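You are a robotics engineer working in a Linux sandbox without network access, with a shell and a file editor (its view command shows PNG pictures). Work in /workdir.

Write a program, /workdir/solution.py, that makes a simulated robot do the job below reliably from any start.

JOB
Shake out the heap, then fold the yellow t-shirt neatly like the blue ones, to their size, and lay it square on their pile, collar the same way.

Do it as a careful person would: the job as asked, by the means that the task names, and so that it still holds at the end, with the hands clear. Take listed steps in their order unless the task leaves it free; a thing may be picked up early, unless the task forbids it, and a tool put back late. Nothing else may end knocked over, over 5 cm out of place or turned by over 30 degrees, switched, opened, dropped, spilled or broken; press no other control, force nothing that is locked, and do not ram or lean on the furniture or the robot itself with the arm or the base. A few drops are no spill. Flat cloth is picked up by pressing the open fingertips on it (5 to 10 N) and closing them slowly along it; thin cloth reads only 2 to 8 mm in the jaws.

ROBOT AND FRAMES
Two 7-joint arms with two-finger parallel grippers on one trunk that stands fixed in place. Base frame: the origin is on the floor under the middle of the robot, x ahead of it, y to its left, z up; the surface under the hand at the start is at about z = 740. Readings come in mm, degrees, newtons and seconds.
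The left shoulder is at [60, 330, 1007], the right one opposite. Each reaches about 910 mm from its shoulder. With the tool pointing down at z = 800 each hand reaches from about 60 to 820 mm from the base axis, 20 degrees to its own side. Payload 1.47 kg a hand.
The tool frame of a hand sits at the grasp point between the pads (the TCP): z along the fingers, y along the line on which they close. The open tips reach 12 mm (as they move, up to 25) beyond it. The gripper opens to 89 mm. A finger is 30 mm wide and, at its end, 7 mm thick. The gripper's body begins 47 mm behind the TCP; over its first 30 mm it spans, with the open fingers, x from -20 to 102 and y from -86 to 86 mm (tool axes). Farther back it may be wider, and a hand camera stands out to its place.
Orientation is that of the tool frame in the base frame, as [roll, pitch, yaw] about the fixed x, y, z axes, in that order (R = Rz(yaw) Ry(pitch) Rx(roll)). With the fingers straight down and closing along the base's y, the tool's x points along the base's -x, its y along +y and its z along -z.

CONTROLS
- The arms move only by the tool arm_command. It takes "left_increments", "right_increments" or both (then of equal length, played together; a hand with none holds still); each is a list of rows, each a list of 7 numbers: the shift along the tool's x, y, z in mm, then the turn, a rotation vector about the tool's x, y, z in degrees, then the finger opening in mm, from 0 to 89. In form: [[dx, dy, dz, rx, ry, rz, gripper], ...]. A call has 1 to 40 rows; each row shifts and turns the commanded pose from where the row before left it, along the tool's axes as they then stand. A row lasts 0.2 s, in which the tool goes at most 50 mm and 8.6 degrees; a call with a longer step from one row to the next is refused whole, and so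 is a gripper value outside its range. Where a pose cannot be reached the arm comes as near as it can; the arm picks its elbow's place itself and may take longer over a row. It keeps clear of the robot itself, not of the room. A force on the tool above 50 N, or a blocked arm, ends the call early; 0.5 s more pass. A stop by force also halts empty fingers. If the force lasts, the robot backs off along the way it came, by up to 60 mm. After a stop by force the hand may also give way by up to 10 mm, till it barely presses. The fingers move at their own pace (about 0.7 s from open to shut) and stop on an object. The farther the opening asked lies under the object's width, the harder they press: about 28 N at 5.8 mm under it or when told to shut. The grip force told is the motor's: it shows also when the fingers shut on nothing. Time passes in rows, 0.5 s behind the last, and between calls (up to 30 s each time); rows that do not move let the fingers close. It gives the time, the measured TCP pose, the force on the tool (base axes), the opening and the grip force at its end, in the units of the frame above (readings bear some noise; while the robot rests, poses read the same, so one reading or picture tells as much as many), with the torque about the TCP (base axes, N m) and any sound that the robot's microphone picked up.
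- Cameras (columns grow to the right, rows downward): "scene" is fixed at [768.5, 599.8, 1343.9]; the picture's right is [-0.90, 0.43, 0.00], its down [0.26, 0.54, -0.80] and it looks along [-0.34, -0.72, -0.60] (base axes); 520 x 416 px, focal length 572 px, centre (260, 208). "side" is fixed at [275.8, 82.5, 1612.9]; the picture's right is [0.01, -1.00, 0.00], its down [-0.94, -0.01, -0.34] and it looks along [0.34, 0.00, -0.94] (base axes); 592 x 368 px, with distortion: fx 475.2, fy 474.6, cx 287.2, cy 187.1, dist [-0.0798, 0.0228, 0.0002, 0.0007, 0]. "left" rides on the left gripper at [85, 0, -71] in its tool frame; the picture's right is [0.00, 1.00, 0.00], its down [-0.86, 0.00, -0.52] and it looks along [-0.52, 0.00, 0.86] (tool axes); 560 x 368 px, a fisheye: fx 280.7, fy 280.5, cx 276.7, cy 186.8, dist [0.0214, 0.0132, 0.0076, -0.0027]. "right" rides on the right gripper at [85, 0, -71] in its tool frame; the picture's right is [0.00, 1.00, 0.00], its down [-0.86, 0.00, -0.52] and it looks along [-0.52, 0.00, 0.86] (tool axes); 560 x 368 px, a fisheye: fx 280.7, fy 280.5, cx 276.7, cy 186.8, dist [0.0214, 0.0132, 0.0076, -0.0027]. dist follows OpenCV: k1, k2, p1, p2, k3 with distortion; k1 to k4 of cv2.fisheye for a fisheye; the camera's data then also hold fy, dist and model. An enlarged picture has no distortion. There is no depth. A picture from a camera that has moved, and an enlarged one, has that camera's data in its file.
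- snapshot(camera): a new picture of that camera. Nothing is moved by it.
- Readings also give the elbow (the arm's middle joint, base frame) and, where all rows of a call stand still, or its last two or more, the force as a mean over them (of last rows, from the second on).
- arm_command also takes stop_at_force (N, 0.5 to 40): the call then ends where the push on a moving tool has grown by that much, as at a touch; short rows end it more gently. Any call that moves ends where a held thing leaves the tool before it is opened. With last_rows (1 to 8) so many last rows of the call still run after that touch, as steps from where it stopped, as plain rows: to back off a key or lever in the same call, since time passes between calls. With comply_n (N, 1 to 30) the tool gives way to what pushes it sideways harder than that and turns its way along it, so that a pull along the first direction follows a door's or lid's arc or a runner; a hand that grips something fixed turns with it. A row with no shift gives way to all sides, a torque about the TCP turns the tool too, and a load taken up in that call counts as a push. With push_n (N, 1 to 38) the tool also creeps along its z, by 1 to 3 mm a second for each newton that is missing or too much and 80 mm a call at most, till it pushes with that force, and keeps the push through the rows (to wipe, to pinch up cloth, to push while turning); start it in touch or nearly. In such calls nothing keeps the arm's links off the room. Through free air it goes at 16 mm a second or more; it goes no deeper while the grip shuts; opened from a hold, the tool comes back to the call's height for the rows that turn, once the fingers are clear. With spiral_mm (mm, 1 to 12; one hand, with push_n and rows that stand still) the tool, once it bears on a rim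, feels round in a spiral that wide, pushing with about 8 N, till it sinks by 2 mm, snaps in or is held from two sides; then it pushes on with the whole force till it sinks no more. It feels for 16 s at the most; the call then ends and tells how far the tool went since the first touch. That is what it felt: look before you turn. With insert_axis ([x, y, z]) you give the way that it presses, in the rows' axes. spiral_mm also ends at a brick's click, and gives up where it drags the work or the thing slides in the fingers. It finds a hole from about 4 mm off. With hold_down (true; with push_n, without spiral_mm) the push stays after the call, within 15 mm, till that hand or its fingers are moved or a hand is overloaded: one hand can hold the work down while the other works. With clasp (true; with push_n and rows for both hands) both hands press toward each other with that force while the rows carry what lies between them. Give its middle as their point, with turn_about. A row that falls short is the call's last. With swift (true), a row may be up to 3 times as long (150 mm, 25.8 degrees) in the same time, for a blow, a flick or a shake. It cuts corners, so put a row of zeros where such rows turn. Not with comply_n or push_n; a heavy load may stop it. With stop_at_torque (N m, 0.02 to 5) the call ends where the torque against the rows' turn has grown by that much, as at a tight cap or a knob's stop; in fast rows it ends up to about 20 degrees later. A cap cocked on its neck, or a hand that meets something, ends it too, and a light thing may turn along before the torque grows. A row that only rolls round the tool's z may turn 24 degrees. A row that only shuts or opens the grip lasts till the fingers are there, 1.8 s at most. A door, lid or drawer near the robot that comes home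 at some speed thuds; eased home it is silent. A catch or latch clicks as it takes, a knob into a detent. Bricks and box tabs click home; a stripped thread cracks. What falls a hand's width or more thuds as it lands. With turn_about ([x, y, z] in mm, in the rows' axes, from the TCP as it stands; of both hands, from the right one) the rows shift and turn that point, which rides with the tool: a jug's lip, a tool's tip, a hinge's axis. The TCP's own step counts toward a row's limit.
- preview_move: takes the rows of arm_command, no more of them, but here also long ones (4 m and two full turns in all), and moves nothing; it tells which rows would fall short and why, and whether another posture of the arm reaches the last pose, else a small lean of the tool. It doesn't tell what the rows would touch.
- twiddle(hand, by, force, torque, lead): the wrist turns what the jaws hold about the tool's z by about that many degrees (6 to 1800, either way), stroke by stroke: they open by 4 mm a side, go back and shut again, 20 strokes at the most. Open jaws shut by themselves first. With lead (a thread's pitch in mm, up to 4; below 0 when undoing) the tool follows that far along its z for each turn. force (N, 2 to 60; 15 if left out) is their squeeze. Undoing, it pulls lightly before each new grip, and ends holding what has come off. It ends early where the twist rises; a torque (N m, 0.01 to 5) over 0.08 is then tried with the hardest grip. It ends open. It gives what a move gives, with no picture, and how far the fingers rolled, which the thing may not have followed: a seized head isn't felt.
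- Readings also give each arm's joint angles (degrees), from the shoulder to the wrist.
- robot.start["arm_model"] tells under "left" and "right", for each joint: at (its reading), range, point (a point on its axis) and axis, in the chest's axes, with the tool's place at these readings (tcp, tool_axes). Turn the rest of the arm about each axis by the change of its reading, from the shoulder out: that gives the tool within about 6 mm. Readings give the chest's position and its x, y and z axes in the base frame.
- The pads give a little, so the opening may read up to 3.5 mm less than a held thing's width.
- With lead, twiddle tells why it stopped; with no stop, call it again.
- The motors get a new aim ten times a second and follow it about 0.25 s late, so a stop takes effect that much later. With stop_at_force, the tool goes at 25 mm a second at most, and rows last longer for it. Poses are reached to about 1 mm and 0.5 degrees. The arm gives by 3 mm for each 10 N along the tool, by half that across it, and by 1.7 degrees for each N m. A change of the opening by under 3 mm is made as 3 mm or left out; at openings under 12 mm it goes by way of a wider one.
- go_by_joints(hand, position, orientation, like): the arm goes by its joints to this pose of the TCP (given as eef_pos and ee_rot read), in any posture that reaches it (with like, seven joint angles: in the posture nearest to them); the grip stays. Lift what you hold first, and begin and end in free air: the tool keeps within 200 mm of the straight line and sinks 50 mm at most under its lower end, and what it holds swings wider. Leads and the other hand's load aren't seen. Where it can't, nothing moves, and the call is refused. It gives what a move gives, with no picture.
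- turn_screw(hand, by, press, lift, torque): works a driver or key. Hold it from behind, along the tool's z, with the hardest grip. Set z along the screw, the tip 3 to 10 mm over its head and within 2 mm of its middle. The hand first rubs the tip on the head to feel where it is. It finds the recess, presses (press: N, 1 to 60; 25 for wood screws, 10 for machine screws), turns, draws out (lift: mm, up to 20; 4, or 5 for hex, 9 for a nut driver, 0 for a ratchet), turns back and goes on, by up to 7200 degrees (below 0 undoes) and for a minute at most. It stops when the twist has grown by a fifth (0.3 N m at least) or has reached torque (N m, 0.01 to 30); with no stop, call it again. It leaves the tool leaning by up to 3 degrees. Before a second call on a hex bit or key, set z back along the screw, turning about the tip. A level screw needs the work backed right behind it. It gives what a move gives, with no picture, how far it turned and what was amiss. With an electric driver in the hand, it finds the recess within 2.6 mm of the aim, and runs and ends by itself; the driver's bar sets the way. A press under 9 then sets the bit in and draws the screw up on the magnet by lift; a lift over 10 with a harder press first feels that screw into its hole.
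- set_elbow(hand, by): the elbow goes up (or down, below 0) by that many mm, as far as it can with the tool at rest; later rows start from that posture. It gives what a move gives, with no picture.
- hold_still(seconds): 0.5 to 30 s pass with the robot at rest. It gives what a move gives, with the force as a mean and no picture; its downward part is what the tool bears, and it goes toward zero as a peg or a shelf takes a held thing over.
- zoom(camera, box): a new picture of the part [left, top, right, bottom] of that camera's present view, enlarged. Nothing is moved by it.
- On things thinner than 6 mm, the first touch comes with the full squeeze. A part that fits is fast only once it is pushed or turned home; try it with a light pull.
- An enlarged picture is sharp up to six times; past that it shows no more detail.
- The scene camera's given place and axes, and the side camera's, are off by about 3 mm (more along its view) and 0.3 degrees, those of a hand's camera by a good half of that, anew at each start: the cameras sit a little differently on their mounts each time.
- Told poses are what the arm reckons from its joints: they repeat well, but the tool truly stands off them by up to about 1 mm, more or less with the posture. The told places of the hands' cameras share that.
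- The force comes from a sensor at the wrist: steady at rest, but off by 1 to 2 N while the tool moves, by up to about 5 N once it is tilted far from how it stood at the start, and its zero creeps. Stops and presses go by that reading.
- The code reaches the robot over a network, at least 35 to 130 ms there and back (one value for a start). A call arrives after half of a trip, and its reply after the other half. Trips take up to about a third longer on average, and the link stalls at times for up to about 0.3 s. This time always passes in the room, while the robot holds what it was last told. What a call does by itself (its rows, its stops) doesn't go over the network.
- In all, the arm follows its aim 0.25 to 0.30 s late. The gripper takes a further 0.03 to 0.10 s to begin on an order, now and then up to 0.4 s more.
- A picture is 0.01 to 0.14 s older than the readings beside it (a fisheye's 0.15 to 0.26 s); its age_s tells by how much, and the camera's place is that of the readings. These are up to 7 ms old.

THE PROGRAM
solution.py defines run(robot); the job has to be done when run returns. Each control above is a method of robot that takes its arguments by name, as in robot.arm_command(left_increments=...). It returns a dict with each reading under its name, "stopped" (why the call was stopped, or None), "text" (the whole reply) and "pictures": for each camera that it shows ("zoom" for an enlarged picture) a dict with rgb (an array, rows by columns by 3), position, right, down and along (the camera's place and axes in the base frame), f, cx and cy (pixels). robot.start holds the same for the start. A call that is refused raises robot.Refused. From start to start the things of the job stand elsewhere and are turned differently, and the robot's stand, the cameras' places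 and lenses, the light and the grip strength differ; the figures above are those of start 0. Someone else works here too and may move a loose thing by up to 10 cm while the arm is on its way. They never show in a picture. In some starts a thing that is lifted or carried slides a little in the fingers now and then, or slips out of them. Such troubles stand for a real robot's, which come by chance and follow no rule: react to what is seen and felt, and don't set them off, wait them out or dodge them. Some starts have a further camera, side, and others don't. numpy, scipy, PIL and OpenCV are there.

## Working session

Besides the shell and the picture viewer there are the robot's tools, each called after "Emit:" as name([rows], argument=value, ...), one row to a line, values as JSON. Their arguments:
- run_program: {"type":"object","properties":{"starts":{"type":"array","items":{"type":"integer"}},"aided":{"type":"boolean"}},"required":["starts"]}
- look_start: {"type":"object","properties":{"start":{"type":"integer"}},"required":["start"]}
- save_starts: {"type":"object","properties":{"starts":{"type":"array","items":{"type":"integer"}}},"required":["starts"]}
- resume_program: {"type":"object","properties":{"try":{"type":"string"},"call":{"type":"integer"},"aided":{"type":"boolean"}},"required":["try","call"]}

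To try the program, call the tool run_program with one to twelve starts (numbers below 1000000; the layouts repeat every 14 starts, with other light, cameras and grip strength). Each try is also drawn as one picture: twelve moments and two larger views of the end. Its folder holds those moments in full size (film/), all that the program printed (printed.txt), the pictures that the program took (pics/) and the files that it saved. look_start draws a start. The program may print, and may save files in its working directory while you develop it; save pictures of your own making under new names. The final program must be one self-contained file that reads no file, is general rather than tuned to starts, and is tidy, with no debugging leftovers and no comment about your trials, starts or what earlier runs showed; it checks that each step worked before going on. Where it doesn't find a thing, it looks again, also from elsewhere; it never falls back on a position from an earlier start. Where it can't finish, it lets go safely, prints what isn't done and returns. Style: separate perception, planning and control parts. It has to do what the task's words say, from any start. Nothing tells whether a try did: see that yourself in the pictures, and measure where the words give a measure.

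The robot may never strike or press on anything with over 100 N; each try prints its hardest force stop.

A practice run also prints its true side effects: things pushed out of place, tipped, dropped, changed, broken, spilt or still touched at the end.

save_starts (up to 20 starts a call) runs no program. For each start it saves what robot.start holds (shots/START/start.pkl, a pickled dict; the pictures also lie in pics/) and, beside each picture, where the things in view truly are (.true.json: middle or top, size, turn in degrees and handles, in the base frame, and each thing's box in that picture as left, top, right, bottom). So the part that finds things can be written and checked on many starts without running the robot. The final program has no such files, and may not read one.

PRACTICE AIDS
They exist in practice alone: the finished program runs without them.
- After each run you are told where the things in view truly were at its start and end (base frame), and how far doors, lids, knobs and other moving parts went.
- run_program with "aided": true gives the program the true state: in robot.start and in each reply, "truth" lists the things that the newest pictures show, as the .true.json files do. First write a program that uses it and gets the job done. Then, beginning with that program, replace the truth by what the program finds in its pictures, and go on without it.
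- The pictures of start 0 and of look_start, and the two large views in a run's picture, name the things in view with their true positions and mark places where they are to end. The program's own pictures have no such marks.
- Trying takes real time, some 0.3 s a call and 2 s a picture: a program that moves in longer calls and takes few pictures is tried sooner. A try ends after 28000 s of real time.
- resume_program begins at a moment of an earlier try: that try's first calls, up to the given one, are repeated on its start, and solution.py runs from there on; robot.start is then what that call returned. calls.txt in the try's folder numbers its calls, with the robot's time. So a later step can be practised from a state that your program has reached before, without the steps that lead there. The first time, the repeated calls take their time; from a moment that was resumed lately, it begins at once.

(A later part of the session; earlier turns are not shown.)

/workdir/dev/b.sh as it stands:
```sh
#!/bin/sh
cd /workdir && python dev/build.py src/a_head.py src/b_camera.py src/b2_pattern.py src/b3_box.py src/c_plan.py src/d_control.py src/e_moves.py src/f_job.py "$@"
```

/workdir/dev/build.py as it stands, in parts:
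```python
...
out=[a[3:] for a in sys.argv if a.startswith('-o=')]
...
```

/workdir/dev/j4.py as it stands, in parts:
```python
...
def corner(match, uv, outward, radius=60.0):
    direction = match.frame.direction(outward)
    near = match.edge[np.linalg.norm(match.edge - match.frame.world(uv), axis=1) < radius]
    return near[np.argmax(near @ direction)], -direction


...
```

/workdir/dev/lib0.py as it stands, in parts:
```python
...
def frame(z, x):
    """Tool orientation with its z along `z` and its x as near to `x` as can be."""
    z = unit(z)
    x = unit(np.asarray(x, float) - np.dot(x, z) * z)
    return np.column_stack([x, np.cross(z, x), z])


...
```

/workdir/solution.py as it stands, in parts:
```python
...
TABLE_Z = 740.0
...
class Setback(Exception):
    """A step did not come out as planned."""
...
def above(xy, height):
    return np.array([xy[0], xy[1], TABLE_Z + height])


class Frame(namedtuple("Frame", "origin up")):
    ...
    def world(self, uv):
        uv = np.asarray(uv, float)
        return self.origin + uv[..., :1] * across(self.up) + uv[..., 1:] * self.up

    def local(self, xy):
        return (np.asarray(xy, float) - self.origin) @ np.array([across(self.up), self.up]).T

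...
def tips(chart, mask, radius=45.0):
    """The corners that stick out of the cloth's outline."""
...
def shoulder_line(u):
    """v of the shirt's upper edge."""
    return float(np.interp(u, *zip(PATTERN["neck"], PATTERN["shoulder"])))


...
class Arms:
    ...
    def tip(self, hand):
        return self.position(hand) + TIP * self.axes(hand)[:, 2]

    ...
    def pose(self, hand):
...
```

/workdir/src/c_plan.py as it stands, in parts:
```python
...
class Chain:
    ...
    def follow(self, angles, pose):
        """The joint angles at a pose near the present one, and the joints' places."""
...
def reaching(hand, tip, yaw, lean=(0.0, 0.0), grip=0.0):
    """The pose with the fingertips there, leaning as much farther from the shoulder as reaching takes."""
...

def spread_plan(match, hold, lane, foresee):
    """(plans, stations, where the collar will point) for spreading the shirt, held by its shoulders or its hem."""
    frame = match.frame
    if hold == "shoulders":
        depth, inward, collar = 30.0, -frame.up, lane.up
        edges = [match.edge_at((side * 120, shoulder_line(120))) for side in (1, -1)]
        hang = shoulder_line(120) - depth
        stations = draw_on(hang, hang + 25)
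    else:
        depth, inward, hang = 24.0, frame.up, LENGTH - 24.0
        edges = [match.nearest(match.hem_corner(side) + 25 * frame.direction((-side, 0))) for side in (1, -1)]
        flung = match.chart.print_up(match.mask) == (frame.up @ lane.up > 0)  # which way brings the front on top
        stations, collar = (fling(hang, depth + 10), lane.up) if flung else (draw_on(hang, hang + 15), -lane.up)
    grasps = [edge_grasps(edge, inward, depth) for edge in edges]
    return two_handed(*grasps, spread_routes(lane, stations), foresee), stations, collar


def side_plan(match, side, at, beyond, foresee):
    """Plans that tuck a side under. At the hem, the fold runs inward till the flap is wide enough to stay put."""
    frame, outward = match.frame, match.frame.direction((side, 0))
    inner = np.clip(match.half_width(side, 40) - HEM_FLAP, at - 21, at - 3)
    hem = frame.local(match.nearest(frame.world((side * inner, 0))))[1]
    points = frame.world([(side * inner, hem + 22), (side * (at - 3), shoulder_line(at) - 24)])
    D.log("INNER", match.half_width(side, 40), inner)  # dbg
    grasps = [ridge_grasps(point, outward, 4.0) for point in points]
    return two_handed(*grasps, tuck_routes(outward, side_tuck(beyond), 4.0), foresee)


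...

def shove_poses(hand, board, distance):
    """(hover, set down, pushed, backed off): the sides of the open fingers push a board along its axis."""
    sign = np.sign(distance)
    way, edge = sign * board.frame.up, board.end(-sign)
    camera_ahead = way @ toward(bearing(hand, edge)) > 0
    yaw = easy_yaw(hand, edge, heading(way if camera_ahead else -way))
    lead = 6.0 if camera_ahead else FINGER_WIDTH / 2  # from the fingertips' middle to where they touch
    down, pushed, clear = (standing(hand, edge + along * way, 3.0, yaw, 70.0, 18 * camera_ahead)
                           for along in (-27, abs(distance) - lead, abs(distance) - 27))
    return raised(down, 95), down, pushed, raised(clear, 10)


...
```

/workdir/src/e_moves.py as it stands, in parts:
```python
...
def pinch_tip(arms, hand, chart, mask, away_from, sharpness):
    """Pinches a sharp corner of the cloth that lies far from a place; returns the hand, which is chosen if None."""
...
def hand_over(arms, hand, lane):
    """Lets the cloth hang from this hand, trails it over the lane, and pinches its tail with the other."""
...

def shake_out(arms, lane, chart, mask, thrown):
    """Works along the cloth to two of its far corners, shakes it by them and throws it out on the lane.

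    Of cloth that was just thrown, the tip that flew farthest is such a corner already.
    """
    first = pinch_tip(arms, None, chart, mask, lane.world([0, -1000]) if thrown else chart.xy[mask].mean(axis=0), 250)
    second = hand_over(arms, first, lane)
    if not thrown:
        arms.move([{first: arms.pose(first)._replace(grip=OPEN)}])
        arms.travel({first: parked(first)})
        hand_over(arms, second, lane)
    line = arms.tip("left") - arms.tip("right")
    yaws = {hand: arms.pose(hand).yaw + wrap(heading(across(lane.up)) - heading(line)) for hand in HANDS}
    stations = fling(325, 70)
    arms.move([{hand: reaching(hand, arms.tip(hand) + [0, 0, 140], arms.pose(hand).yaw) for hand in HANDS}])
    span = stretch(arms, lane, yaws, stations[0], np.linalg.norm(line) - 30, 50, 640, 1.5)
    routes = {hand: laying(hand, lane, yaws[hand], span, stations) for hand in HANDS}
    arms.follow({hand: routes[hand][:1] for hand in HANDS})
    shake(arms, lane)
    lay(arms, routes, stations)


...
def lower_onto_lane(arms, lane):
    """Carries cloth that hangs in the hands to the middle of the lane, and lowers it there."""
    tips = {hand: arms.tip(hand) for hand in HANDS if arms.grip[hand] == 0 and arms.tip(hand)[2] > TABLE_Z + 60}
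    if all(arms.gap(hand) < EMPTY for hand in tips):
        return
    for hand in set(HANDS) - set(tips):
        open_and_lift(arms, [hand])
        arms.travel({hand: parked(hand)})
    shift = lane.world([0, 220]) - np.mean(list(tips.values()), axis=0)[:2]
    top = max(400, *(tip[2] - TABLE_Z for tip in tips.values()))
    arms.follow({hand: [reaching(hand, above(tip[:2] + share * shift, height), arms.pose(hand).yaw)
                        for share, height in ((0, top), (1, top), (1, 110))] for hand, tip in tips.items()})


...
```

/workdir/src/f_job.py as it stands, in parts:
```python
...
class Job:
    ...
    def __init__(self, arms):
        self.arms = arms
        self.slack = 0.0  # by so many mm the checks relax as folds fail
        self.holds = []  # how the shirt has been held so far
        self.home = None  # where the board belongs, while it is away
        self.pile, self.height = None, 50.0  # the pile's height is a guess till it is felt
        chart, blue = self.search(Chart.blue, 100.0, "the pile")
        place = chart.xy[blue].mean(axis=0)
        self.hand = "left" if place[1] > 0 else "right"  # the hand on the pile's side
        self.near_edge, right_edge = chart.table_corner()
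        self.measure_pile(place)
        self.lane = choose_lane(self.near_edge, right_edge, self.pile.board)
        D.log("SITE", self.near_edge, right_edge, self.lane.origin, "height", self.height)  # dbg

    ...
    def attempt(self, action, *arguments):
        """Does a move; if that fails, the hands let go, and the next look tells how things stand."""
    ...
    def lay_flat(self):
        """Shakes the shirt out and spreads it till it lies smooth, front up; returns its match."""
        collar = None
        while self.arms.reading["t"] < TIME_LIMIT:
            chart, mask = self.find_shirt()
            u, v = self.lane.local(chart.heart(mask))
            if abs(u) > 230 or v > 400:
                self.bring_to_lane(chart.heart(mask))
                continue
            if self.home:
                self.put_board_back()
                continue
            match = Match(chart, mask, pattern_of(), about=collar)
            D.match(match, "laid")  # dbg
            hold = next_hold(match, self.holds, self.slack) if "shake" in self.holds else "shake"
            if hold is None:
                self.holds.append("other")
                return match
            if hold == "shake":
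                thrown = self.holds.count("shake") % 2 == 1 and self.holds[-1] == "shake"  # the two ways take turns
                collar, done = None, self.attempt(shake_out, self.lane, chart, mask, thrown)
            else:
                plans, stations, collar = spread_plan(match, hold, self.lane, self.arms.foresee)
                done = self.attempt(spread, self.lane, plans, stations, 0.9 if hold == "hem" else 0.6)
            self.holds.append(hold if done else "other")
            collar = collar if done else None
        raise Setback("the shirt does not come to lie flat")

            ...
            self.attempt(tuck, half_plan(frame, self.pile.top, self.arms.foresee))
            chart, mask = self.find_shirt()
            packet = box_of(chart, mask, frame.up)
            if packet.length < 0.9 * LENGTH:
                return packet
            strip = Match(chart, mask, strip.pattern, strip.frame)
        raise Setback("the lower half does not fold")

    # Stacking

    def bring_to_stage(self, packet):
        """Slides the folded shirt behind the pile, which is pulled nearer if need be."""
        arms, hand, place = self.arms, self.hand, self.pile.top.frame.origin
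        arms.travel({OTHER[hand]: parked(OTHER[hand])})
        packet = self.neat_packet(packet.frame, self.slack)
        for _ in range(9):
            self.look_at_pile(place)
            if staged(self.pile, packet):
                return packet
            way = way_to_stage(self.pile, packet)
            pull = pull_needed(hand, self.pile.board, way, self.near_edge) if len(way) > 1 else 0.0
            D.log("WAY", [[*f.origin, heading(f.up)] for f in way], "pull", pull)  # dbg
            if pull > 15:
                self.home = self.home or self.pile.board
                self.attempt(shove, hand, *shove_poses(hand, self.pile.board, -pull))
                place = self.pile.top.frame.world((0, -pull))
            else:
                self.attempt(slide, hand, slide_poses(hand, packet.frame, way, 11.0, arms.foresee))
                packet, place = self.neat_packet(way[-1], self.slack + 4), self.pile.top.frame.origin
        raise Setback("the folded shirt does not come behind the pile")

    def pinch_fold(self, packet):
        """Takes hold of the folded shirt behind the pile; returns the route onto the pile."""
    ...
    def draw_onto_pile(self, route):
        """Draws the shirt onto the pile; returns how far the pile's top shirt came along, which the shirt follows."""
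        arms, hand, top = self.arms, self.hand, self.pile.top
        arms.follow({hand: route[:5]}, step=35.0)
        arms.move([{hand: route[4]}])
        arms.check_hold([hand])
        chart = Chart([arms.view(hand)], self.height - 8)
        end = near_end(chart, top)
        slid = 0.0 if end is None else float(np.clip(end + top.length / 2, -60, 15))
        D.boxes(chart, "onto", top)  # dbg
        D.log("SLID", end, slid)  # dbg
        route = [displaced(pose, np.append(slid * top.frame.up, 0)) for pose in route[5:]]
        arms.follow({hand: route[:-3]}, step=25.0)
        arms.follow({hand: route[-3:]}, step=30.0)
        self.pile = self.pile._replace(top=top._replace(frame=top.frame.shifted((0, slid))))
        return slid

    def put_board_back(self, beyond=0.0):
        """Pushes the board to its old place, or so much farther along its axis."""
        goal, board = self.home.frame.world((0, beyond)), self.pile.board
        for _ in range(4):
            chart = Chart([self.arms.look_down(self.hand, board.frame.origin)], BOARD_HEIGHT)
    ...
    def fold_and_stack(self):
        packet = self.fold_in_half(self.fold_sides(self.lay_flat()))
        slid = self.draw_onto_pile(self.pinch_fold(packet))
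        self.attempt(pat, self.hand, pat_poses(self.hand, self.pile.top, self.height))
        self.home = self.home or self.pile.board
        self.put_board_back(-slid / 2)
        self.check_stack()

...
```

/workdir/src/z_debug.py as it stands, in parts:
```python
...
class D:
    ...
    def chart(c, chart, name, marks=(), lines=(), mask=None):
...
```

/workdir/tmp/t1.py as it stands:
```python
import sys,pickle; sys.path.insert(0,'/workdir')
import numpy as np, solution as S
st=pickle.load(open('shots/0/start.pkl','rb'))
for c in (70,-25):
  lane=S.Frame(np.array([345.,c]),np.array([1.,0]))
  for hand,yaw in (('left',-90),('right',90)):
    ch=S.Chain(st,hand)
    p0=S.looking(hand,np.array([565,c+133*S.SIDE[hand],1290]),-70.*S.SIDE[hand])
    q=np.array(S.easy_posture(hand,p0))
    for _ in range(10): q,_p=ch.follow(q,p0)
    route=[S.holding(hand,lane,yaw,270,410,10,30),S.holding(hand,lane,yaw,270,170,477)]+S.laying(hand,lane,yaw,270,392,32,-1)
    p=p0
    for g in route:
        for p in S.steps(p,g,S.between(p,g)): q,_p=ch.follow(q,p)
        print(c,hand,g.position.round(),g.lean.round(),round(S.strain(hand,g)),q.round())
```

View /workdir/tmp/m1.jpg

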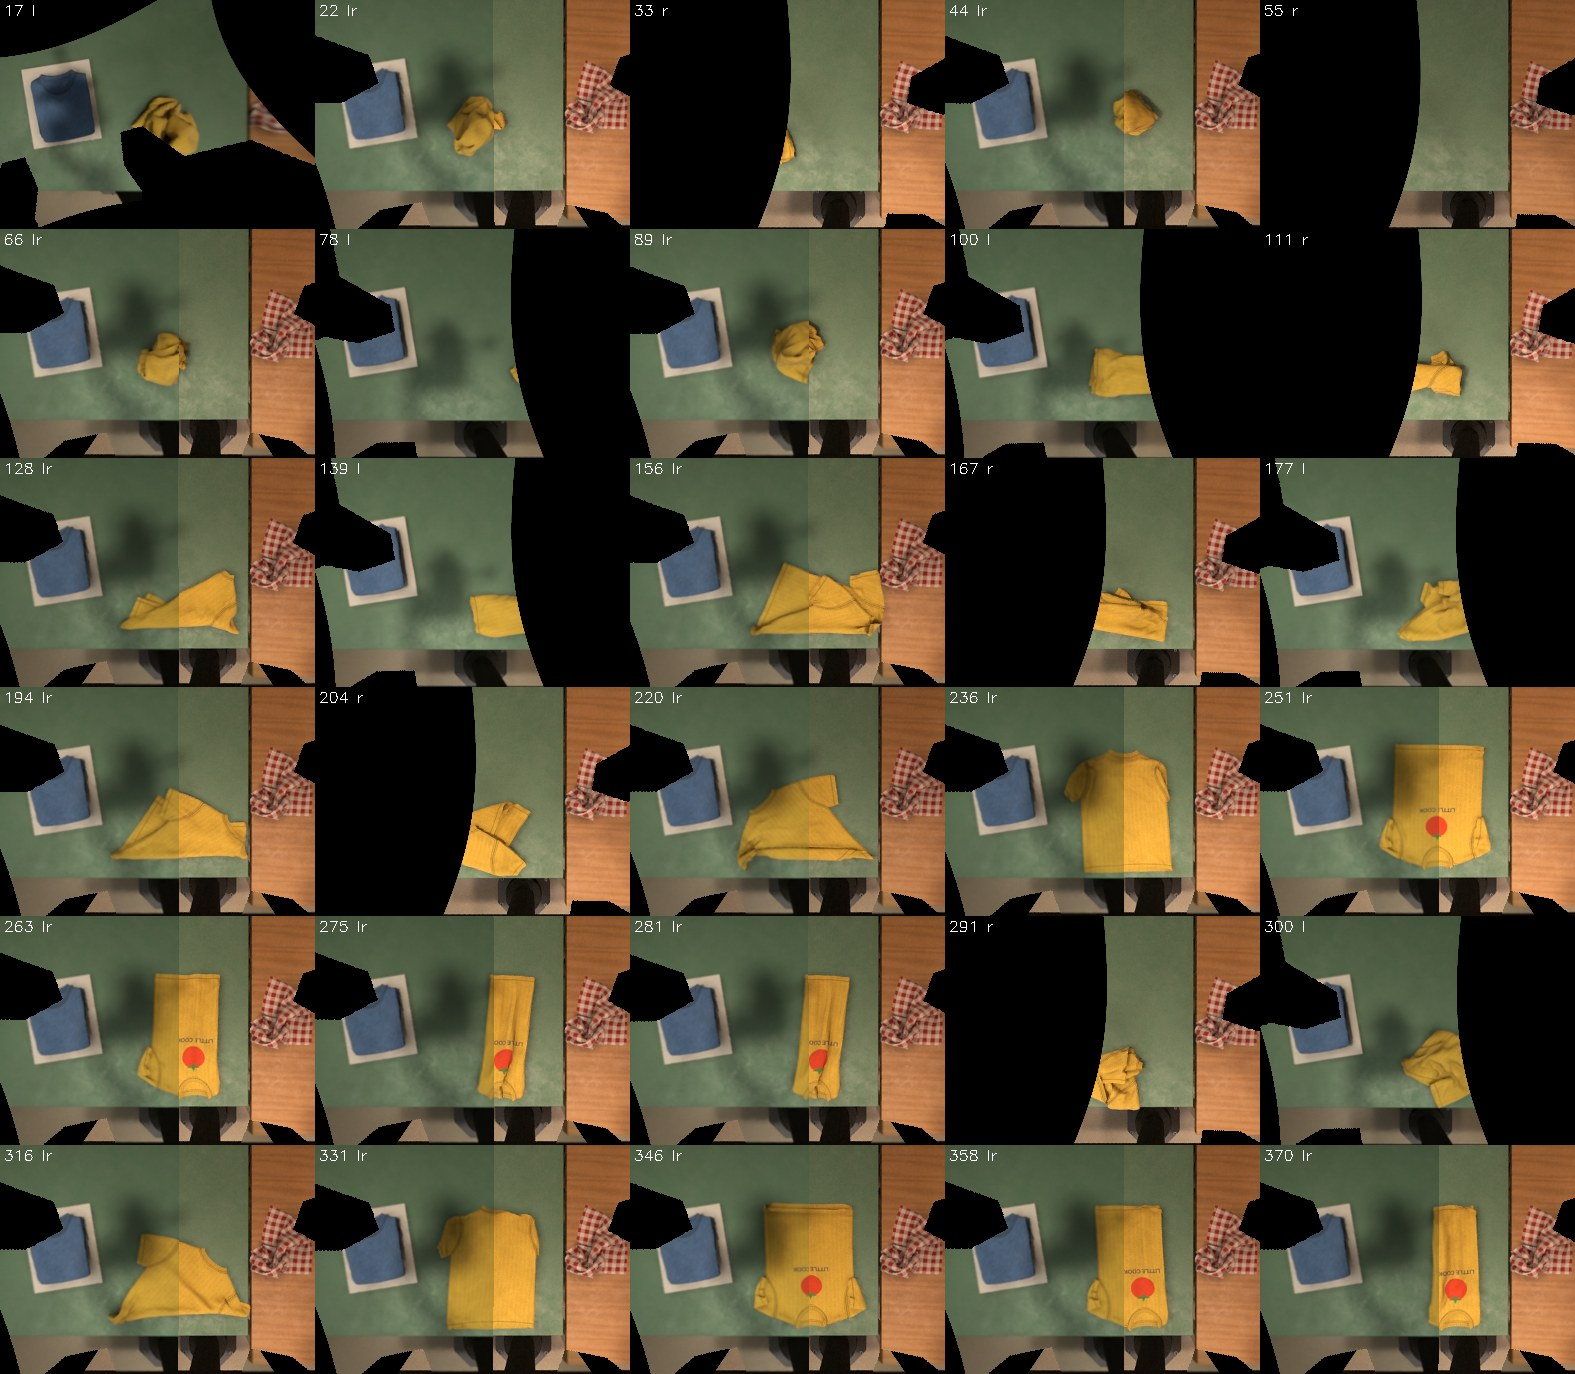

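```bash
cd /workdir; cp -r src old/src_v7; python - <<'E'
def rep(p,*pairs):
    s=open(p).read()
    for a,b in pairs:
        assert s.count(a)==1,(p,a,s.count(a))
        s=s.replace(a,b)
    open(p,'w').write(s)
rep('src/c_plan.py',
('(side * (at - 3), shoulder_line(at) - 24)','(side * (at - 4), shoulder_line(at) - 24)'),
('''def spread_plan(''','''def shake_plan(chart, mask, lane, done):
    """(a place that the first corner is to lie far from, whether one hand-over will do) for a shake-out.

    The far end of cloth that was thrown or trailed out is a free corner. After throws, the two ways take turns.
    """
    thrown = done[-1:] == ["shake"] and done.count("shake") % 2 == 1
    far_end = thrown or done[-1:] == ["other"]
    return lane.world([0, -1000]) if far_end else chart.xy[mask].mean(axis=0), thrown


def spread_plan('''),
('''def shove_poses(''','''def board_goal(home, pile):
    """Where the board is to go: to its old place, less half of what the top shirt has slid on it since."""
    was, now = (each.board.frame.local(each.top.frame.origin)[1] for each in (home, pile))
    return home.board.frame.world((0, (was - now) / 2))


def shove_poses('''))
rep('src/e_moves.py',
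('''def shake_out(arms, lane, chart, mask, thrown):
    """Works along the cloth to two of its far corners, shakes it by them and throws it out on the lane.

    Of cloth that was just thrown, the tip that flew farthest is such a corner already.
    """
    first = pinch_tip(arms, None, chart, mask, lane.world([0, -1000]) if thrown else chart.xy[mask].mean(axis=0), 250)
    second = hand_over(arms, first, lane)
    if not thrown:
''','''def shake_out(arms, lane, chart, mask, away_from, once):
    """Works along the cloth to two of its far corners, shakes it by them and throws it out on the lane."""
    first = pinch_tip(arms, None, chart, mask, away_from, 250)
    second = hand_over(arms, first, lane)
    if not once:
'''),
('''    """Carries cloth that hangs in the hands to the middle of the lane, and lowers it there."""
''','''    """Carries cloth that hangs in the hands to the lane, and trails it out there."""
'''),
('''    shift = lane.world([0, 220]) - np.mean(list(tips.values()), axis=0)[:2]
    top = max(400, *(tip[2] - TABLE_Z for tip in tips.values()))
    arms.follow({hand: [reaching(hand, above(tip[:2] + share * shift, height), arms.pose(hand).yaw)
                        for share, height in ((0, top), (1, top), (1, 110))] for hand, tip in tips.items()})
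''','''    middle = np.mean(list(tips.values()), axis=0)[:2]
    top = max(400, *(tip[2] - TABLE_Z for tip in tips.values()))
    stations = [(middle, top), *((lane.world([0, v]), height) for v, height in ((280, top), (280, 200), (110, 70)))]
    arms.follow({hand: [reaching(hand, above(tip[:2] + place - middle, height), arms.pose(hand).yaw)
                        for place, height in stations] for hand, tip in tips.items()})
'''))
rep('src/f_job.py',
('''        self.home = None  # where the board belongs, while it is away
''','''        self.home = None  # the pile as it stood before the robot first moved it
        self.away = False  # whether the board has yet to be put back
'''),
('''            if self.home:
                self.put_board_back()
                continue
''','''            if self.away:
                self.put_board_back()
                continue
'''),
('''                thrown = self.holds.count("shake") % 2 == 1 and self.holds[-1] == "shake"  # the two ways take turns
                collar, done = None, self.attempt(shake_out, self.lane, chart, mask, thrown)
''','''                way = shake_plan(chart, mask, self.lane, self.holds)
                collar, done = None, self.attempt(shake_out, self.lane, chart, mask, *way)
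'''),
('''    # Stacking

''','''    # Stacking

    def note_home(self):
        """Notes, before the pile is moved, where it belongs."""
        self.home, self.away = self.home or self.pile, True

'''),
('''                self.home = self.home or self.pile.board
                self.attempt(shove''','''                self.note_home()
                self.attempt(shove'''),
('''        """Draws the shirt onto the pile; returns how far the pile's top shirt came along, which the shirt follows."""
        arms, hand, top = self.arms, self.hand, self.pile.top
''','''        """Draws the shirt onto the pile; where the pile's top shirt comes along, the shirt follows it."""
        arms, hand, top = self.arms, self.hand, self.pile.top
        self.note_home()
'''),
('''        return slid

    def put_board_back(self, beyond=0.0):
        """Pushes the board to its old place, or so much farther along its axis."""
        goal, board = self.home.frame.world((0, beyond)), self.pile.board
''','''
    def put_board_back(self):
        """Pushes the board along its axis till the pile stands where it stood."""
        goal, board = board_goal(self.home, self.pile), self.pile.board
'''),
('''                self.home = None
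                break
''','''                self.away = False
                break
'''),
('''        if self.home:
            raise Setback("the board''','''        if self.away:
            raise Setback("the board'''),
('''        slid = self.draw_onto_pile(self.pinch_fold(packet))
''','''        self.draw_onto_pile(self.pinch_fold(packet))
'''),
('''        self.home = self.home or self.pile.board
        self.put_board_back(-slid / 2)
''','''        self.put_board_back()
'''),
('''                    if self.home:
                        self.put_board_back()
''','''                    if self.away:
                        self.put_board_back()
'''))
E
sh dev/b.sh -final; grep -n "self.home\|self.away" solution.py; awk 'length>120' solution.py; timeout 500 python dev/mock.py "[0,4,10]" 2>&1 | grep -v reach | tail; cp solution.py old/final_v4.py
grep -n snapshot runs/027_start235/calls.txt | sed -n 5,18p; ls runs/027_start235/pics/*.png | sed -n 8,22p;  grep -n snapshot runs/025_start209/calls.txt | sed -n 25,36p
```

```text
1366:        self.home = None  # the pile as it stood before the robot first moved it
1367:        self.away = False  # whether the board has yet to be put back
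1464:            if self.away:
1519:        self.home, self.away = self.home or self.pile, True
1568:        goal, board = board_goal(self.home, self.pile), self.pile.board
1575:                self.away = False
1582:        if self.away:
1613:                    if self.away:
== layout 0 class 1
The yellow t-shirt lies folded on the pile.
t 230.1 cpu 15
== layout 4 class 1
The yellow t-shirt lies folded on the pile.
t 207.7 cpu 14
== layout 10 class 1
The yellow t-shirt lies folded on the pile.
t 239.8 cpu 15
18:18 22.4 s snapshot
19:19 22.5 s snapshot
27:27 40.0 s snapshot
35:35 55.7 s snapshot
36:36 55.8 s snapshot
44:44 76.9 s snapshot
52:52 93.7 s snapshot
53:53 93.9 s snapshot
61:61 111.7 s snapshot
69:69 130.3 s snapshot
70:70 130.4 s snapshot
78:78 149.9 s snapshot
87:87 175.2 s snapshot
102:102 204.8 s snapshot
runs/027_start235/pics/017_left.png
runs/027_start235/pics/022_left.png
runs/027_start235/pics/023_right.png
runs/027_start235/pics/033_right.png
runs/027_start235/pics/044_left.png
runs/027_start235/pics/045_right.png
runs/027_start235/pics/055_right.png
runs/027_start235/pics/066_left.png
runs/027_start235/pics/067_right.png
runs/027_start235/pics/078_left.png
runs/027_start235/pics/089_left.png
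runs/027_start235/pics/090_right.png
runs/027_start235/pics/100_left.png
runs/027_start235/pics/111_right.png
runs/027_start235/pics/128_left.png
139:139 280.9 s snapshot
140:140 281.0 s snapshot
148:148 301.8 s snapshot
156:156 316.4 s snapshot
157:157 316.5 s snapshot
165:165 339.5 s snapshot
173:173 354.9 s snapshot
174:174 354.9 s snapshot
182:182 388.5 s snapshot
191:191 410.6 s snapshot
206:206 440.7 s snapshot
207:207 440.8 s snapshot
```

```bash
cd /workdir; ls; ls old; cmp solution.py old/final_v4.py && echo same; wc -l solution.py; ls tries 2>/dev/null | tail -20
```

```text
dev
old
pics
runs
shots
solution.py
src
start0
tmp
final_v1.py
final_v2.py
final_v3.py
final_v4.py
src_v1
src_v2
src_v3
src_v4
src_v5
src_v6
src_v7
same
1628 solution.py
```

Emit:
run_program(starts=[236,237,238,239,240,241,242,243,244,245,246,247])

```text
start 236: the program ran to its end; ended at 1165 s after 551 calls; force stops 0; side effects: none; picture: runs/028_start236/film.png
truly, at the start (base frame, mm): yellow t-shirt middle [555.0, 148.0, 775.0], its own corners (two of the hem, then the upper outer ends) [[562.0, 192.0, 741.0], [582.0, 142.0, 742.0], [564.0, 32.0, 741.0], [497.0, 188.0, 741.0]], the middle of its top edge [554.0, 118.0, 796.0], 18% lying open; napkin middle [619.0, -275.0, 753.0], its own corners [[577.0, -243.0, 741.0], [625.0, -181.0, 743.0], [789.0, -253.0, 741.0], [544.0, -397.0, 741.0]], 41% lying open; folded blue t-shirt middle [581.0, 487.0, 779.0], turned -79.0 degrees; folded blue t-shirt middle [592.0, 499.0, 758.0], turned -82.0 degrees; white laundry board middle [586.0, 492.0, 744.0], turned -81.0 degrees
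truly, at the end (base frame, mm): yellow t-shirt middle [574.0, 492.0, 801.0], its own corners (two of the hem, then the upper outer ends) [[654.0, 538.0, 800.0], [661.0, 481.0, 799.0], [621.0, 555.0, 800.0], [623.0, 450.0, 802.0]], the middle of its top edge [686.0, 509.0, 790.0], 27% lying open; folded blue t-shirt middle [574.0, 487.0, 779.0], turned -82.0 degrees; folded blue t-shirt middle [591.0, 498.0, 758.0], turned -84.0 degrees
setback: the shirt is not neat: its collar does not show in the middle
setback: stopped in row 1 (right hand): the held thing left the tool; the commanded pose is now the measured one
setback: no corner of the shirt shows
setback: the left hand holds no cloth
setback: the right hand holds no cloth
setback: the lower half does not fold
The yellow t-shirt lies folded on the pile.

start 237: the program ran to its end; ended at 326 s after 165 calls; force stops 0; side effects: none; picture: runs/028_start237/film.png
truly, at the start (base frame, mm): yellow t-shirt middle [558.0, 44.0, 772.0], its own corners (two of the hem, then the upper outer ends) [[479.0, 40.0, 741.0], [551.0, 49.0, 741.0], [607.0, -54.0, 741.0], [503.0, 121.0, 741.0]], the middle of its top edge [642.0, 22.0, 745.0], 20% lying open; folded blue t-shirt middle [605.0, 380.0, 779.0], turned -85.0 degrees; folded blue t-shirt middle [617.0, 388.0, 758.0], turned -87.0 degrees; white laundry board middle [609.0, 385.0, 744.0], turned -86.0 degrees; napkin middle [620.0, -375.0, 753.0], its own corners [[577.0, -342.0, 741.0], [625.0, -281.0, 743.0], [789.0, -352.0, 741.0], [544.0, -497.0, 741.0]], 41% lying open
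truly, at the end (base frame, mm): yellow t-shirt middle [592.0, 383.0, 800.0], its own corners (two of the hem, then the upper outer ends) [[676.0, 435.0, 799.0], [693.0, 351.0, 798.0], [634.0, 436.0, 799.0], [623.0, 363.0, 801.0]], the middle of its top edge [705.0, 405.0, 791.0], 29% lying open
The yellow t-shirt lies folded on the pile.

start 238: the program ran to its end; ended at 693 s after 337 calls; force stops 0; side effects: none; picture: runs/028_start238/film.png
truly, at the start (base frame, mm): yellow t-shirt middle [555.0, 148.0, 775.0], its own corners (two of the hem, then the upper outer ends) [[562.0, 192.0, 741.0], [582.0, 142.0, 742.0], [564.0, 32.0, 741.0], [497.0, 188.0, 741.0]], the middle of its top edge [554.0, 118.0, 796.0], 18% lying open; folded blue t-shirt middle [652.0, 536.0, 779.0], turned -70.0 degrees; folded blue t-shirt middle [660.0, 545.0, 758.0], turned -72.0 degrees; white laundry board middle [655.0, 542.0, 744.0], turned -71.0 degrees; napkin middle [619.0, -275.0, 753.0], its own corners [[577.0, -243.0, 741.0], [625.0, -181.0, 743.0], [789.0, -253.0, 741.0], [544.0, -397.0, 741.0]], 41% lying open
truly, at the end (base frame, mm): yellow t-shirt middle [651.0, 545.0, 800.0], its own corners (two of the hem, then the upper outer ends) [[733.0, 602.0, 799.0], [745.0, 545.0, 798.0], [693.0, 604.0, 803.0], [713.0, 544.0, 796.0]], the middle of its top edge [746.0, 596.0, 797.0], 29% lying open
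setback: a side's fold came out crooked
The yellow t-shirt lies folded on the pile.

start 239: the program ran to its end; ended at 328 s after 164 calls; force stops 0; side effects: none; picture: runs/028_start239/film.png
truly, at the start (base frame, mm): yellow t-shirt middle [558.0, 44.0, 772.0], its own corners (two of the hem, then the upper outer ends) [[479.0, 40.0, 741.0], [551.0, 49.0, 741.0], [607.0, -54.0, 741.0], [503.0, 121.0, 741.0]], the middle of its top edge [642.0, 22.0, 745.0], 20% lying open; napkin middle [620.0, -375.0, 753.0], its own corners [[577.0, -342.0, 741.0], [625.0, -281.0, 743.0], [789.0, -352.0, 741.0], [544.0, -497.0, 741.0]], 41% lying open; folded blue t-shirt middle [610.0, 383.0, 779.0], turned -75.0 degrees; folded blue t-shirt middle [620.0, 395.0, 758.0], turned -78.0 degrees; white laundry board middle [614.0, 388.0, 744.0], turned -76.0 degrees
truly, at the end (base frame, mm): yellow t-shirt middle [598.0, 381.0, 801.0], its own corners (two of the hem, then the upper outer ends) [[673.0, 439.0, 797.0], [693.0, 373.0, 799.0], [630.0, 431.0, 799.0], [654.0, 370.0, 808.0]], the middle of its top edge [708.0, 404.0, 791.0], 29% lying open
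The yellow t-shirt lies folded on the pile.

start 240: the program ran to its end; ended at 302 s after 150 calls; force stops 0; side effects: none; picture: runs/028_start240/film.png
truly, at the start (base frame, mm): yellow t-shirt middle [555.0, 148.0, 775.0], its own corners (two of the hem, then the upper outer ends) [[562.0, 192.0, 741.0], [582.0, 142.0, 742.0], [564.0, 32.0, 741.0], [497.0, 188.0, 741.0]], the middle of its top edge [554.0, 118.0, 796.0], 18% lying open; napkin middle [619.0, -275.0, 753.0], its own corners [[577.0, -243.0, 741.0], [625.0, -181.0, 743.0], [789.0, -253.0, 741.0], [544.0, -397.0, 741.0]], 41% lying open
truly, at the end (base frame, mm): yellow t-shirt middle [518.0, 592.0, 800.0], its own corners (two of the hem, then the upper outer ends) [[596.0, 640.0, 798.0], [606.0, 567.0, 797.0], [563.0, 644.0, 799.0], [563.0, 567.0, 806.0]], the middle of its top edge [631.0, 612.0, 788.0], 29% lying open; folded blue t-shirt middle [513.0, 590.0, 779.0], turned -82.0 degrees; folded blue t-shirt middle [532.0, 601.0, 758.0], turned -85.0 degrees; white laundry board middle [531.0, 597.0, 744.0], turned -83.0 degrees
The yellow t-shirt lies folded on the pile.

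start 241: the program ran to its end; ended at 357 s after 179 calls; force stops 0; side effects: none; picture: runs/028_start241/film.png
truly, at the start (base frame, mm): yellow t-shirt middle [555.0, 148.0, 775.0], its own corners (two of the hem, then the upper outer ends) [[562.0, 192.0, 741.0], [582.0, 142.0, 742.0], [564.0, 32.0, 741.0], [497.0, 188.0, 741.0]], the middle of its top edge [554.0, 118.0, 796.0], 18% lying open; napkin middle [619.0, -275.0, 753.0], its own corners [[577.0, -243.0, 741.0], [625.0, -181.0, 743.0], [789.0, -253.0, 741.0], [544.0, -397.0, 741.0]], 41% lying open
truly, at the end (base frame, mm): yellow t-shirt middle [574.0, 569.0, 799.0], its own corners (two of the hem, then the upper outer ends) [[644.0, 636.0, 798.0], [669.0, 544.0, 797.0], [618.0, 626.0, 799.0], [609.0, 543.0, 804.0]], the middle of its top edge [688.0, 594.0, 791.0], 30% lying open; folded blue t-shirt middle [585.0, 570.0, 779.0], turned -77.0 degrees
The yellow t-shirt lies folded on the pile.

start 242: the program ran to its end; ended at 308 s after 163 calls; force stops 0; side effects: none; picture: runs/028_start242/film.png
truly, at the start (base frame, mm): yellow t-shirt middle [552.0, 26.0, 772.0], its own corners (two of the hem, then the upper outer ends) [[631.0, 31.0, 741.0], [559.0, 22.0, 741.0], [503.0, 124.0, 741.0], [607.0, -51.0, 741.0]], the middle of its top edge [468.0, 48.0, 745.0], 20% lying open; napkin middle [620.0, -375.0, 753.0], its own corners [[577.0, -342.0, 741.0], [625.0, -281.0, 743.0], [789.0, -352.0, 741.0], [544.0, -497.0, 741.0]], 41% lying open; folded blue t-shirt middle [562.0, 430.0, 779.0], turned -116.0 degrees; folded blue t-shirt middle [571.0, 434.0, 758.0], turned -118.0 degrees; white laundry board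 middle [569.0, 431.0, 744.0], turned -117.0 degrees
truly, at the end (base frame, mm): yellow t-shirt middle [558.0, 430.0, 801.0], its own corners (two of the hem, then the upper outer ends) [[646.0, 401.0, 797.0], [615.0, 353.0, 799.0], [618.0, 432.0, 805.0], [585.0, 380.0, 799.0]], the middle of its top edge [660.0, 386.0, 791.0], 29% lying open; folded blue t-shirt middle [561.0, 430.0, 779.0], turned -116.0 degrees; folded blue t-shirt middle [571.0, 434.0, 758.0], turned -118.0 degrees
The yellow t-shirt lies folded on the pile.

start 243: the program ran to its end; ended at 1392 s after 690 calls; force stops 0; side effects: none; picture: runs/028_start243/film.png
truly, at the start (base frame, mm): yellow t-shirt middle [558.0, 44.0, 772.0], its own corners (two of the hem, then the upper outer ends) [[479.0, 40.0, 741.0], [551.0, 49.0, 741.0], [607.0, -54.0, 741.0], [503.0, 121.0, 741.0]], the middle of its top edge [642.0, 22.0, 745.0], 20% lying open; folded blue t-shirt middle [624.0, 468.0, 779.0], turned -112.0 degrees; folded blue t-shirt middle [633.0, 472.0, 758.0], turned -115.0 degrees; napkin middle [620.0, -375.0, 753.0], its own corners [[577.0, -342.0, 741.0], [625.0, -281.0, 743.0], [789.0, -352.0, 741.0], [544.0, -497.0, 741.0]], 41% lying open; white laundry board middle [630.0, 470.0, 744.0], turned -113.0 degrees
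truly, at the end (base frame, mm): yellow t-shirt middle [615.0, 474.0, 800.0], its own corners (two of the hem, then the upper outer ends) [[705.0, 474.0, 799.0], [691.0, 433.0, 794.0], [693.0, 480.0, 801.0], [637.0, 421.0, 804.0]], the middle of its top edge [725.0, 430.0, 791.0], 30% lying open
setback: the shirt is not neat: a part sticks out, it is not square
setback: the shirt is not neat: its size is off
The yellow t-shirt lies folded on the pile.

start 244: the program ran to its end; ended at 1065 s after 492 calls; force stops 0; side effects: none; picture: runs/028_start244/film.png
truly, at the start (base frame, mm): yellow t-shirt middle [552.0, 26.0, 772.0], its own corners (two of the hem, then the upper outer ends) [[631.0, 31.0, 741.0], [559.0, 22.0, 741.0], [503.0, 124.0, 741.0], [607.0, -51.0, 741.0]], the middle of its top edge [468.0, 48.0, 745.0], 20% lying open; folded blue t-shirt middle [550.0, 471.0, 779.0], turned -73.0 degrees; napkin middle [620.0, -375.0, 753.0], its own corners [[577.0, -342.0, 741.0], [625.0, -281.0, 743.0], [789.0, -352.0, 741.0], [544.0, -497.0, 741.0]], 41% lying open; folded blue t-shirt middle [559.0, 483.0, 758.0], turned -76.0 degrees; white laundry board middle [554.0, 477.0, 744.0], turned -75.0 degrees
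truly, at the end (base frame, mm): yellow t-shirt middle [538.0, 462.0, 801.0], its own corners (two of the hem, then the upper outer ends) [[629.0, 504.0, 799.0], [625.0, 444.0, 796.0], [582.0, 490.0, 810.0], [565.0, 502.0, 807.0]], the middle of its top edge [654.0, 490.0, 794.0], 29% lying open; folded blue t-shirt middle [545.0, 470.0, 779.0], turned -74.0 degrees; white laundry board middle [549.0, 476.0, 744.0], turned -75.0 degrees
setback: the shirt is not neat: its collar does not show in the middle
setback: the shirt is not neat: a part sticks out
The yellow t-shirt lies folded on the pile.

start 245: the program ran to its end; ended at 344 s after 175 calls; force stops 0; side effects: none; picture: runs/028_start245/film.png
truly, at the start (base frame, mm): yellow t-shirt middle [552.0, 26.0, 772.0], its own corners (two of the hem, then the upper outer ends) [[631.0, 31.0, 741.0], [559.0, 22.0, 741.0], [503.0, 124.0, 741.0], [607.0, -51.0, 741.0]], the middle of its top edge [468.0, 48.0, 745.0], 20% lying open; folded blue t-shirt middle [570.0, 446.0, 779.0], turned -74.0 degrees; folded blue t-shirt middle [580.0, 458.0, 758.0], turned -77.0 degrees; white laundry board middle [574.0, 452.0, 744.0], turned -75.0 degrees; napkin middle [620.0, -375.0, 753.0], its own corners [[577.0, -342.0, 741.0], [625.0, -281.0, 743.0], [789.0, -352.0, 741.0], [544.0, -497.0, 741.0]], 41% lying open
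truly, at the end (base frame, mm): yellow t-shirt middle [549.0, 442.0, 801.0], its own corners (two of the hem, then the upper outer ends) [[603.0, 508.0, 804.0], [634.0, 408.0, 799.0], [599.0, 462.0, 809.0], [588.0, 431.0, 794.0]], the middle of its top edge [658.0, 484.0, 791.0], 28% lying open; folded blue t-shirt middle [567.0, 442.0, 779.0], turned -75.0 degrees; folded blue t-shirt middle [580.0, 456.0, 758.0], turned -77.0 degrees
The yellow t-shirt lies folded on the pile.

start 246: the program ran to its end; ended at 326 s after 165 calls; force stops 0; side effects: none; picture: runs/028_start246/film.png
truly, at the start (base frame, mm): yellow t-shirt middle [554.0, 148.0, 775.0], its own corners (two of the hem, then the upper outer ends) [[562.0, 192.0, 741.0], [582.0, 142.0, 742.0], [564.0, 33.0, 741.0], [497.0, 188.0, 741.0]], the middle of its top edge [554.0, 119.0, 796.0], 18% lying open; napkin middle [619.0, -275.0, 753.0], its own corners [[577.0, -242.0, 741.0], [625.0, -181.0, 743.0], [789.0, -252.0, 741.0], [544.0, -397.0, 741.0]], 41% lying open; folded blue t-shirt middle [548.0, 568.0, 779.0], turned -95.0 degrees; folded blue t-shirt middle [558.0, 566.0, 758.0], turned -98.0 degrees; white laundry board middle [553.0, 572.0, 744.0], turned -97.0 degrees
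truly, at the end (base frame, mm): yellow t-shirt middle [526.0, 570.0, 801.0], its own corners (two of the hem, then the upper outer ends) [[609.0, 597.0, 801.0], [599.0, 532.0, 803.0], [569.0, 598.0, 802.0], [560.0, 546.0, 803.0]], the middle of its top edge [643.0, 561.0, 791.0], 29% lying open; folded blue t-shirt middle [537.0, 573.0, 779.0], turned -95.0 degrees; folded blue t-shirt middle [549.0, 571.0, 758.0], turned -97.0 degrees; white laundry board middle [546.0, 576.0, 744.0], turned -96.0 degrees
The yellow t-shirt lies folded on the pile.

start 247: the program ran to its end; ended at 528 s after 254 calls; force stops 0; side effects: none; picture: runs/028_start247/film.png
truly, at the start (base frame, mm): yellow t-shirt middle [555.0, 148.0, 775.0], its own corners (two of the hem, then the upper outer ends) [[562.0, 192.0, 741.0], [582.0, 142.0, 742.0], [564.0, 32.0, 741.0], [497.0, 188.0, 741.0]], the middle of its top edge [554.0, 118.0, 796.0], 18% lying open; napkin middle [619.0, -275.0, 753.0], its own corners [[577.0, -243.0, 741.0], [625.0, -181.0, 743.0], [789.0, -253.0, 741.0], [544.0, -397.0, 741.0]], 41% lying open
truly, at the end (base frame, mm): yellow t-shirt middle [595.0, 547.0, 801.0], its own corners (two of the hem, then the upper outer ends) [[684.0, 611.0, 800.0], [690.0, 510.0, 801.0], [636.0, 594.0, 800.0], [636.0, 519.0, 800.0]], the middle of its top edge [703.0, 561.0, 798.0], 28% lying open; folded blue t-shirt middle [596.0, 552.0, 779.0], turned -78.0 degrees
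setback: the shirt is not neat: a part sticks out, it is not square
The yellow t-shirt lies folded on the pile.
```

```bash
cd /workdir; cat dev/endcheck.py; time python dev/endcheck.py 028 $(seq 236 247)
```

```text
# python dev/endcheck.py run starts : rectified last look of each try + measures against the true blue pose
import sys,glob,re,cv2,numpy as np
run,starts=sys.argv[1],sys.argv[2:]
sys.argv=sys.argv[:1]; __name__='x'
class D:
    log=boxes=staticmethod(lambda *a,**k:None)
exec(open('/workdir/dev/t1.py').read())
tiles=[]
for s in starts:
    L=sorted(glob.glob(f'/workdir/runs/{run}_start{s}/pics/*_left.png'))
    v=view(L[-1]); px,py,pa=PILES[int(s)%14]
    c=Chart([v],64); m=c.shirt(); b=box_of(c,m,toward(pa))
    col=b.frame.local(collar_of(c,m,b.frame.local(c.xy)[...,1]>b.length/2-24))
    f=Frame(np.array([px,py],float),toward(pa))
    print(s,'size',round(b.width),round(b.length),'off',f.local(b.frame.origin).round(),'turn',round(f.turn_to(b.frame),1),'out',round(protrusion(c,m,b)),'fill',round(m.sum()*4/b.width/b.length,2),'collar',col.round(),'uncov',round(uncovered(Chart([v],40),b)),'creases',creases(c,m).sum()*4)
    g=np.arange(-170,170,0.85); uv=np.stack(np.meshgrid(-g,-g),-1); xy=b.frame.world(uv)
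    p=v.project(np.concatenate([xy,np.full(xy.shape[:2]+(1,),804.)],-1)).astype(np.float32)
    im=cv2.remap(v.rgb,p,None,cv2.INTER_CUBIC)[:,:,::-1].copy()
    cv2.putText(im,s,(5,25),0,0.8,(255,255,255),2); tiles.append(im)
while len(tiles)%4: tiles.append(tiles[0]*0)
cv2.imwrite('/workdir/tmp/m1.jpg',np.vstack([np.hstack(tiles[i:i+4]) for i in range(0,len(tiles),4)]),[1,92])
236 size 183 221 off [ 7. -2.] turn -1.3 out 7 fill 0.91 collar [  3. 105.] uncov 0 creases 2940
237 size 184 222 off [ 2. -5.] turn 2.9 out 9 fill 0.92 collar [  5. 105.] uncov 0 creases 2864
238 size 197 217 off [ 7. 10.] turn 3.3 out 7 fill 0.91 collar [ -0. 103.] uncov 0 creases 2252
239 size 190 220 off [ 1. -4.] turn -1.8 out 5 fill 0.95 collar [  4. 103.] uncov 0 creases 2792
240 size 190 223 off [ 2. -1.] turn -0.7 out 7 fill 0.92 collar [ -5. 106.] uncov 0 creases 2540
241 size 196 228 off [ 6. -6.] turn 0.4 out 8 fill 0.91 collar [ -3. 106.] uncov 0 creases 2740
242 size 199 224 off [-1. -3.] turn -1.7 out 9 fill 0.9 collar [  7. 103.] uncov 0 creases 2564
243 size 195 229 off [ 2. -0.] turn -2.1 out 6 fill 0.9 collar [  8. 105.] uncov 0 creases 3128
244 size 189 229 off [-5. -3.] turn -6.0 out 9 fill 0.91 collar [ 12. 106.] uncov 0 creases 2880
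245 size 190 226 off [  7. -10.] turn -2.3 out 7 fill 0.91 collar [ 15. 106.] uncov 0 creases 3320
246 size 185 229 off [  1. -13.] turn -2.7 out 6 fill 0.92 collar [ 10. 106.] uncov 0 creases 2280
247 size 198 218 off [-5. -3.] turn -5.0 out 11 fill 0.89 collar [  4. 103.] uncov 0 creases 2204
real	0m2.372s
user	0m2.074s
sys	0m0.306s
```

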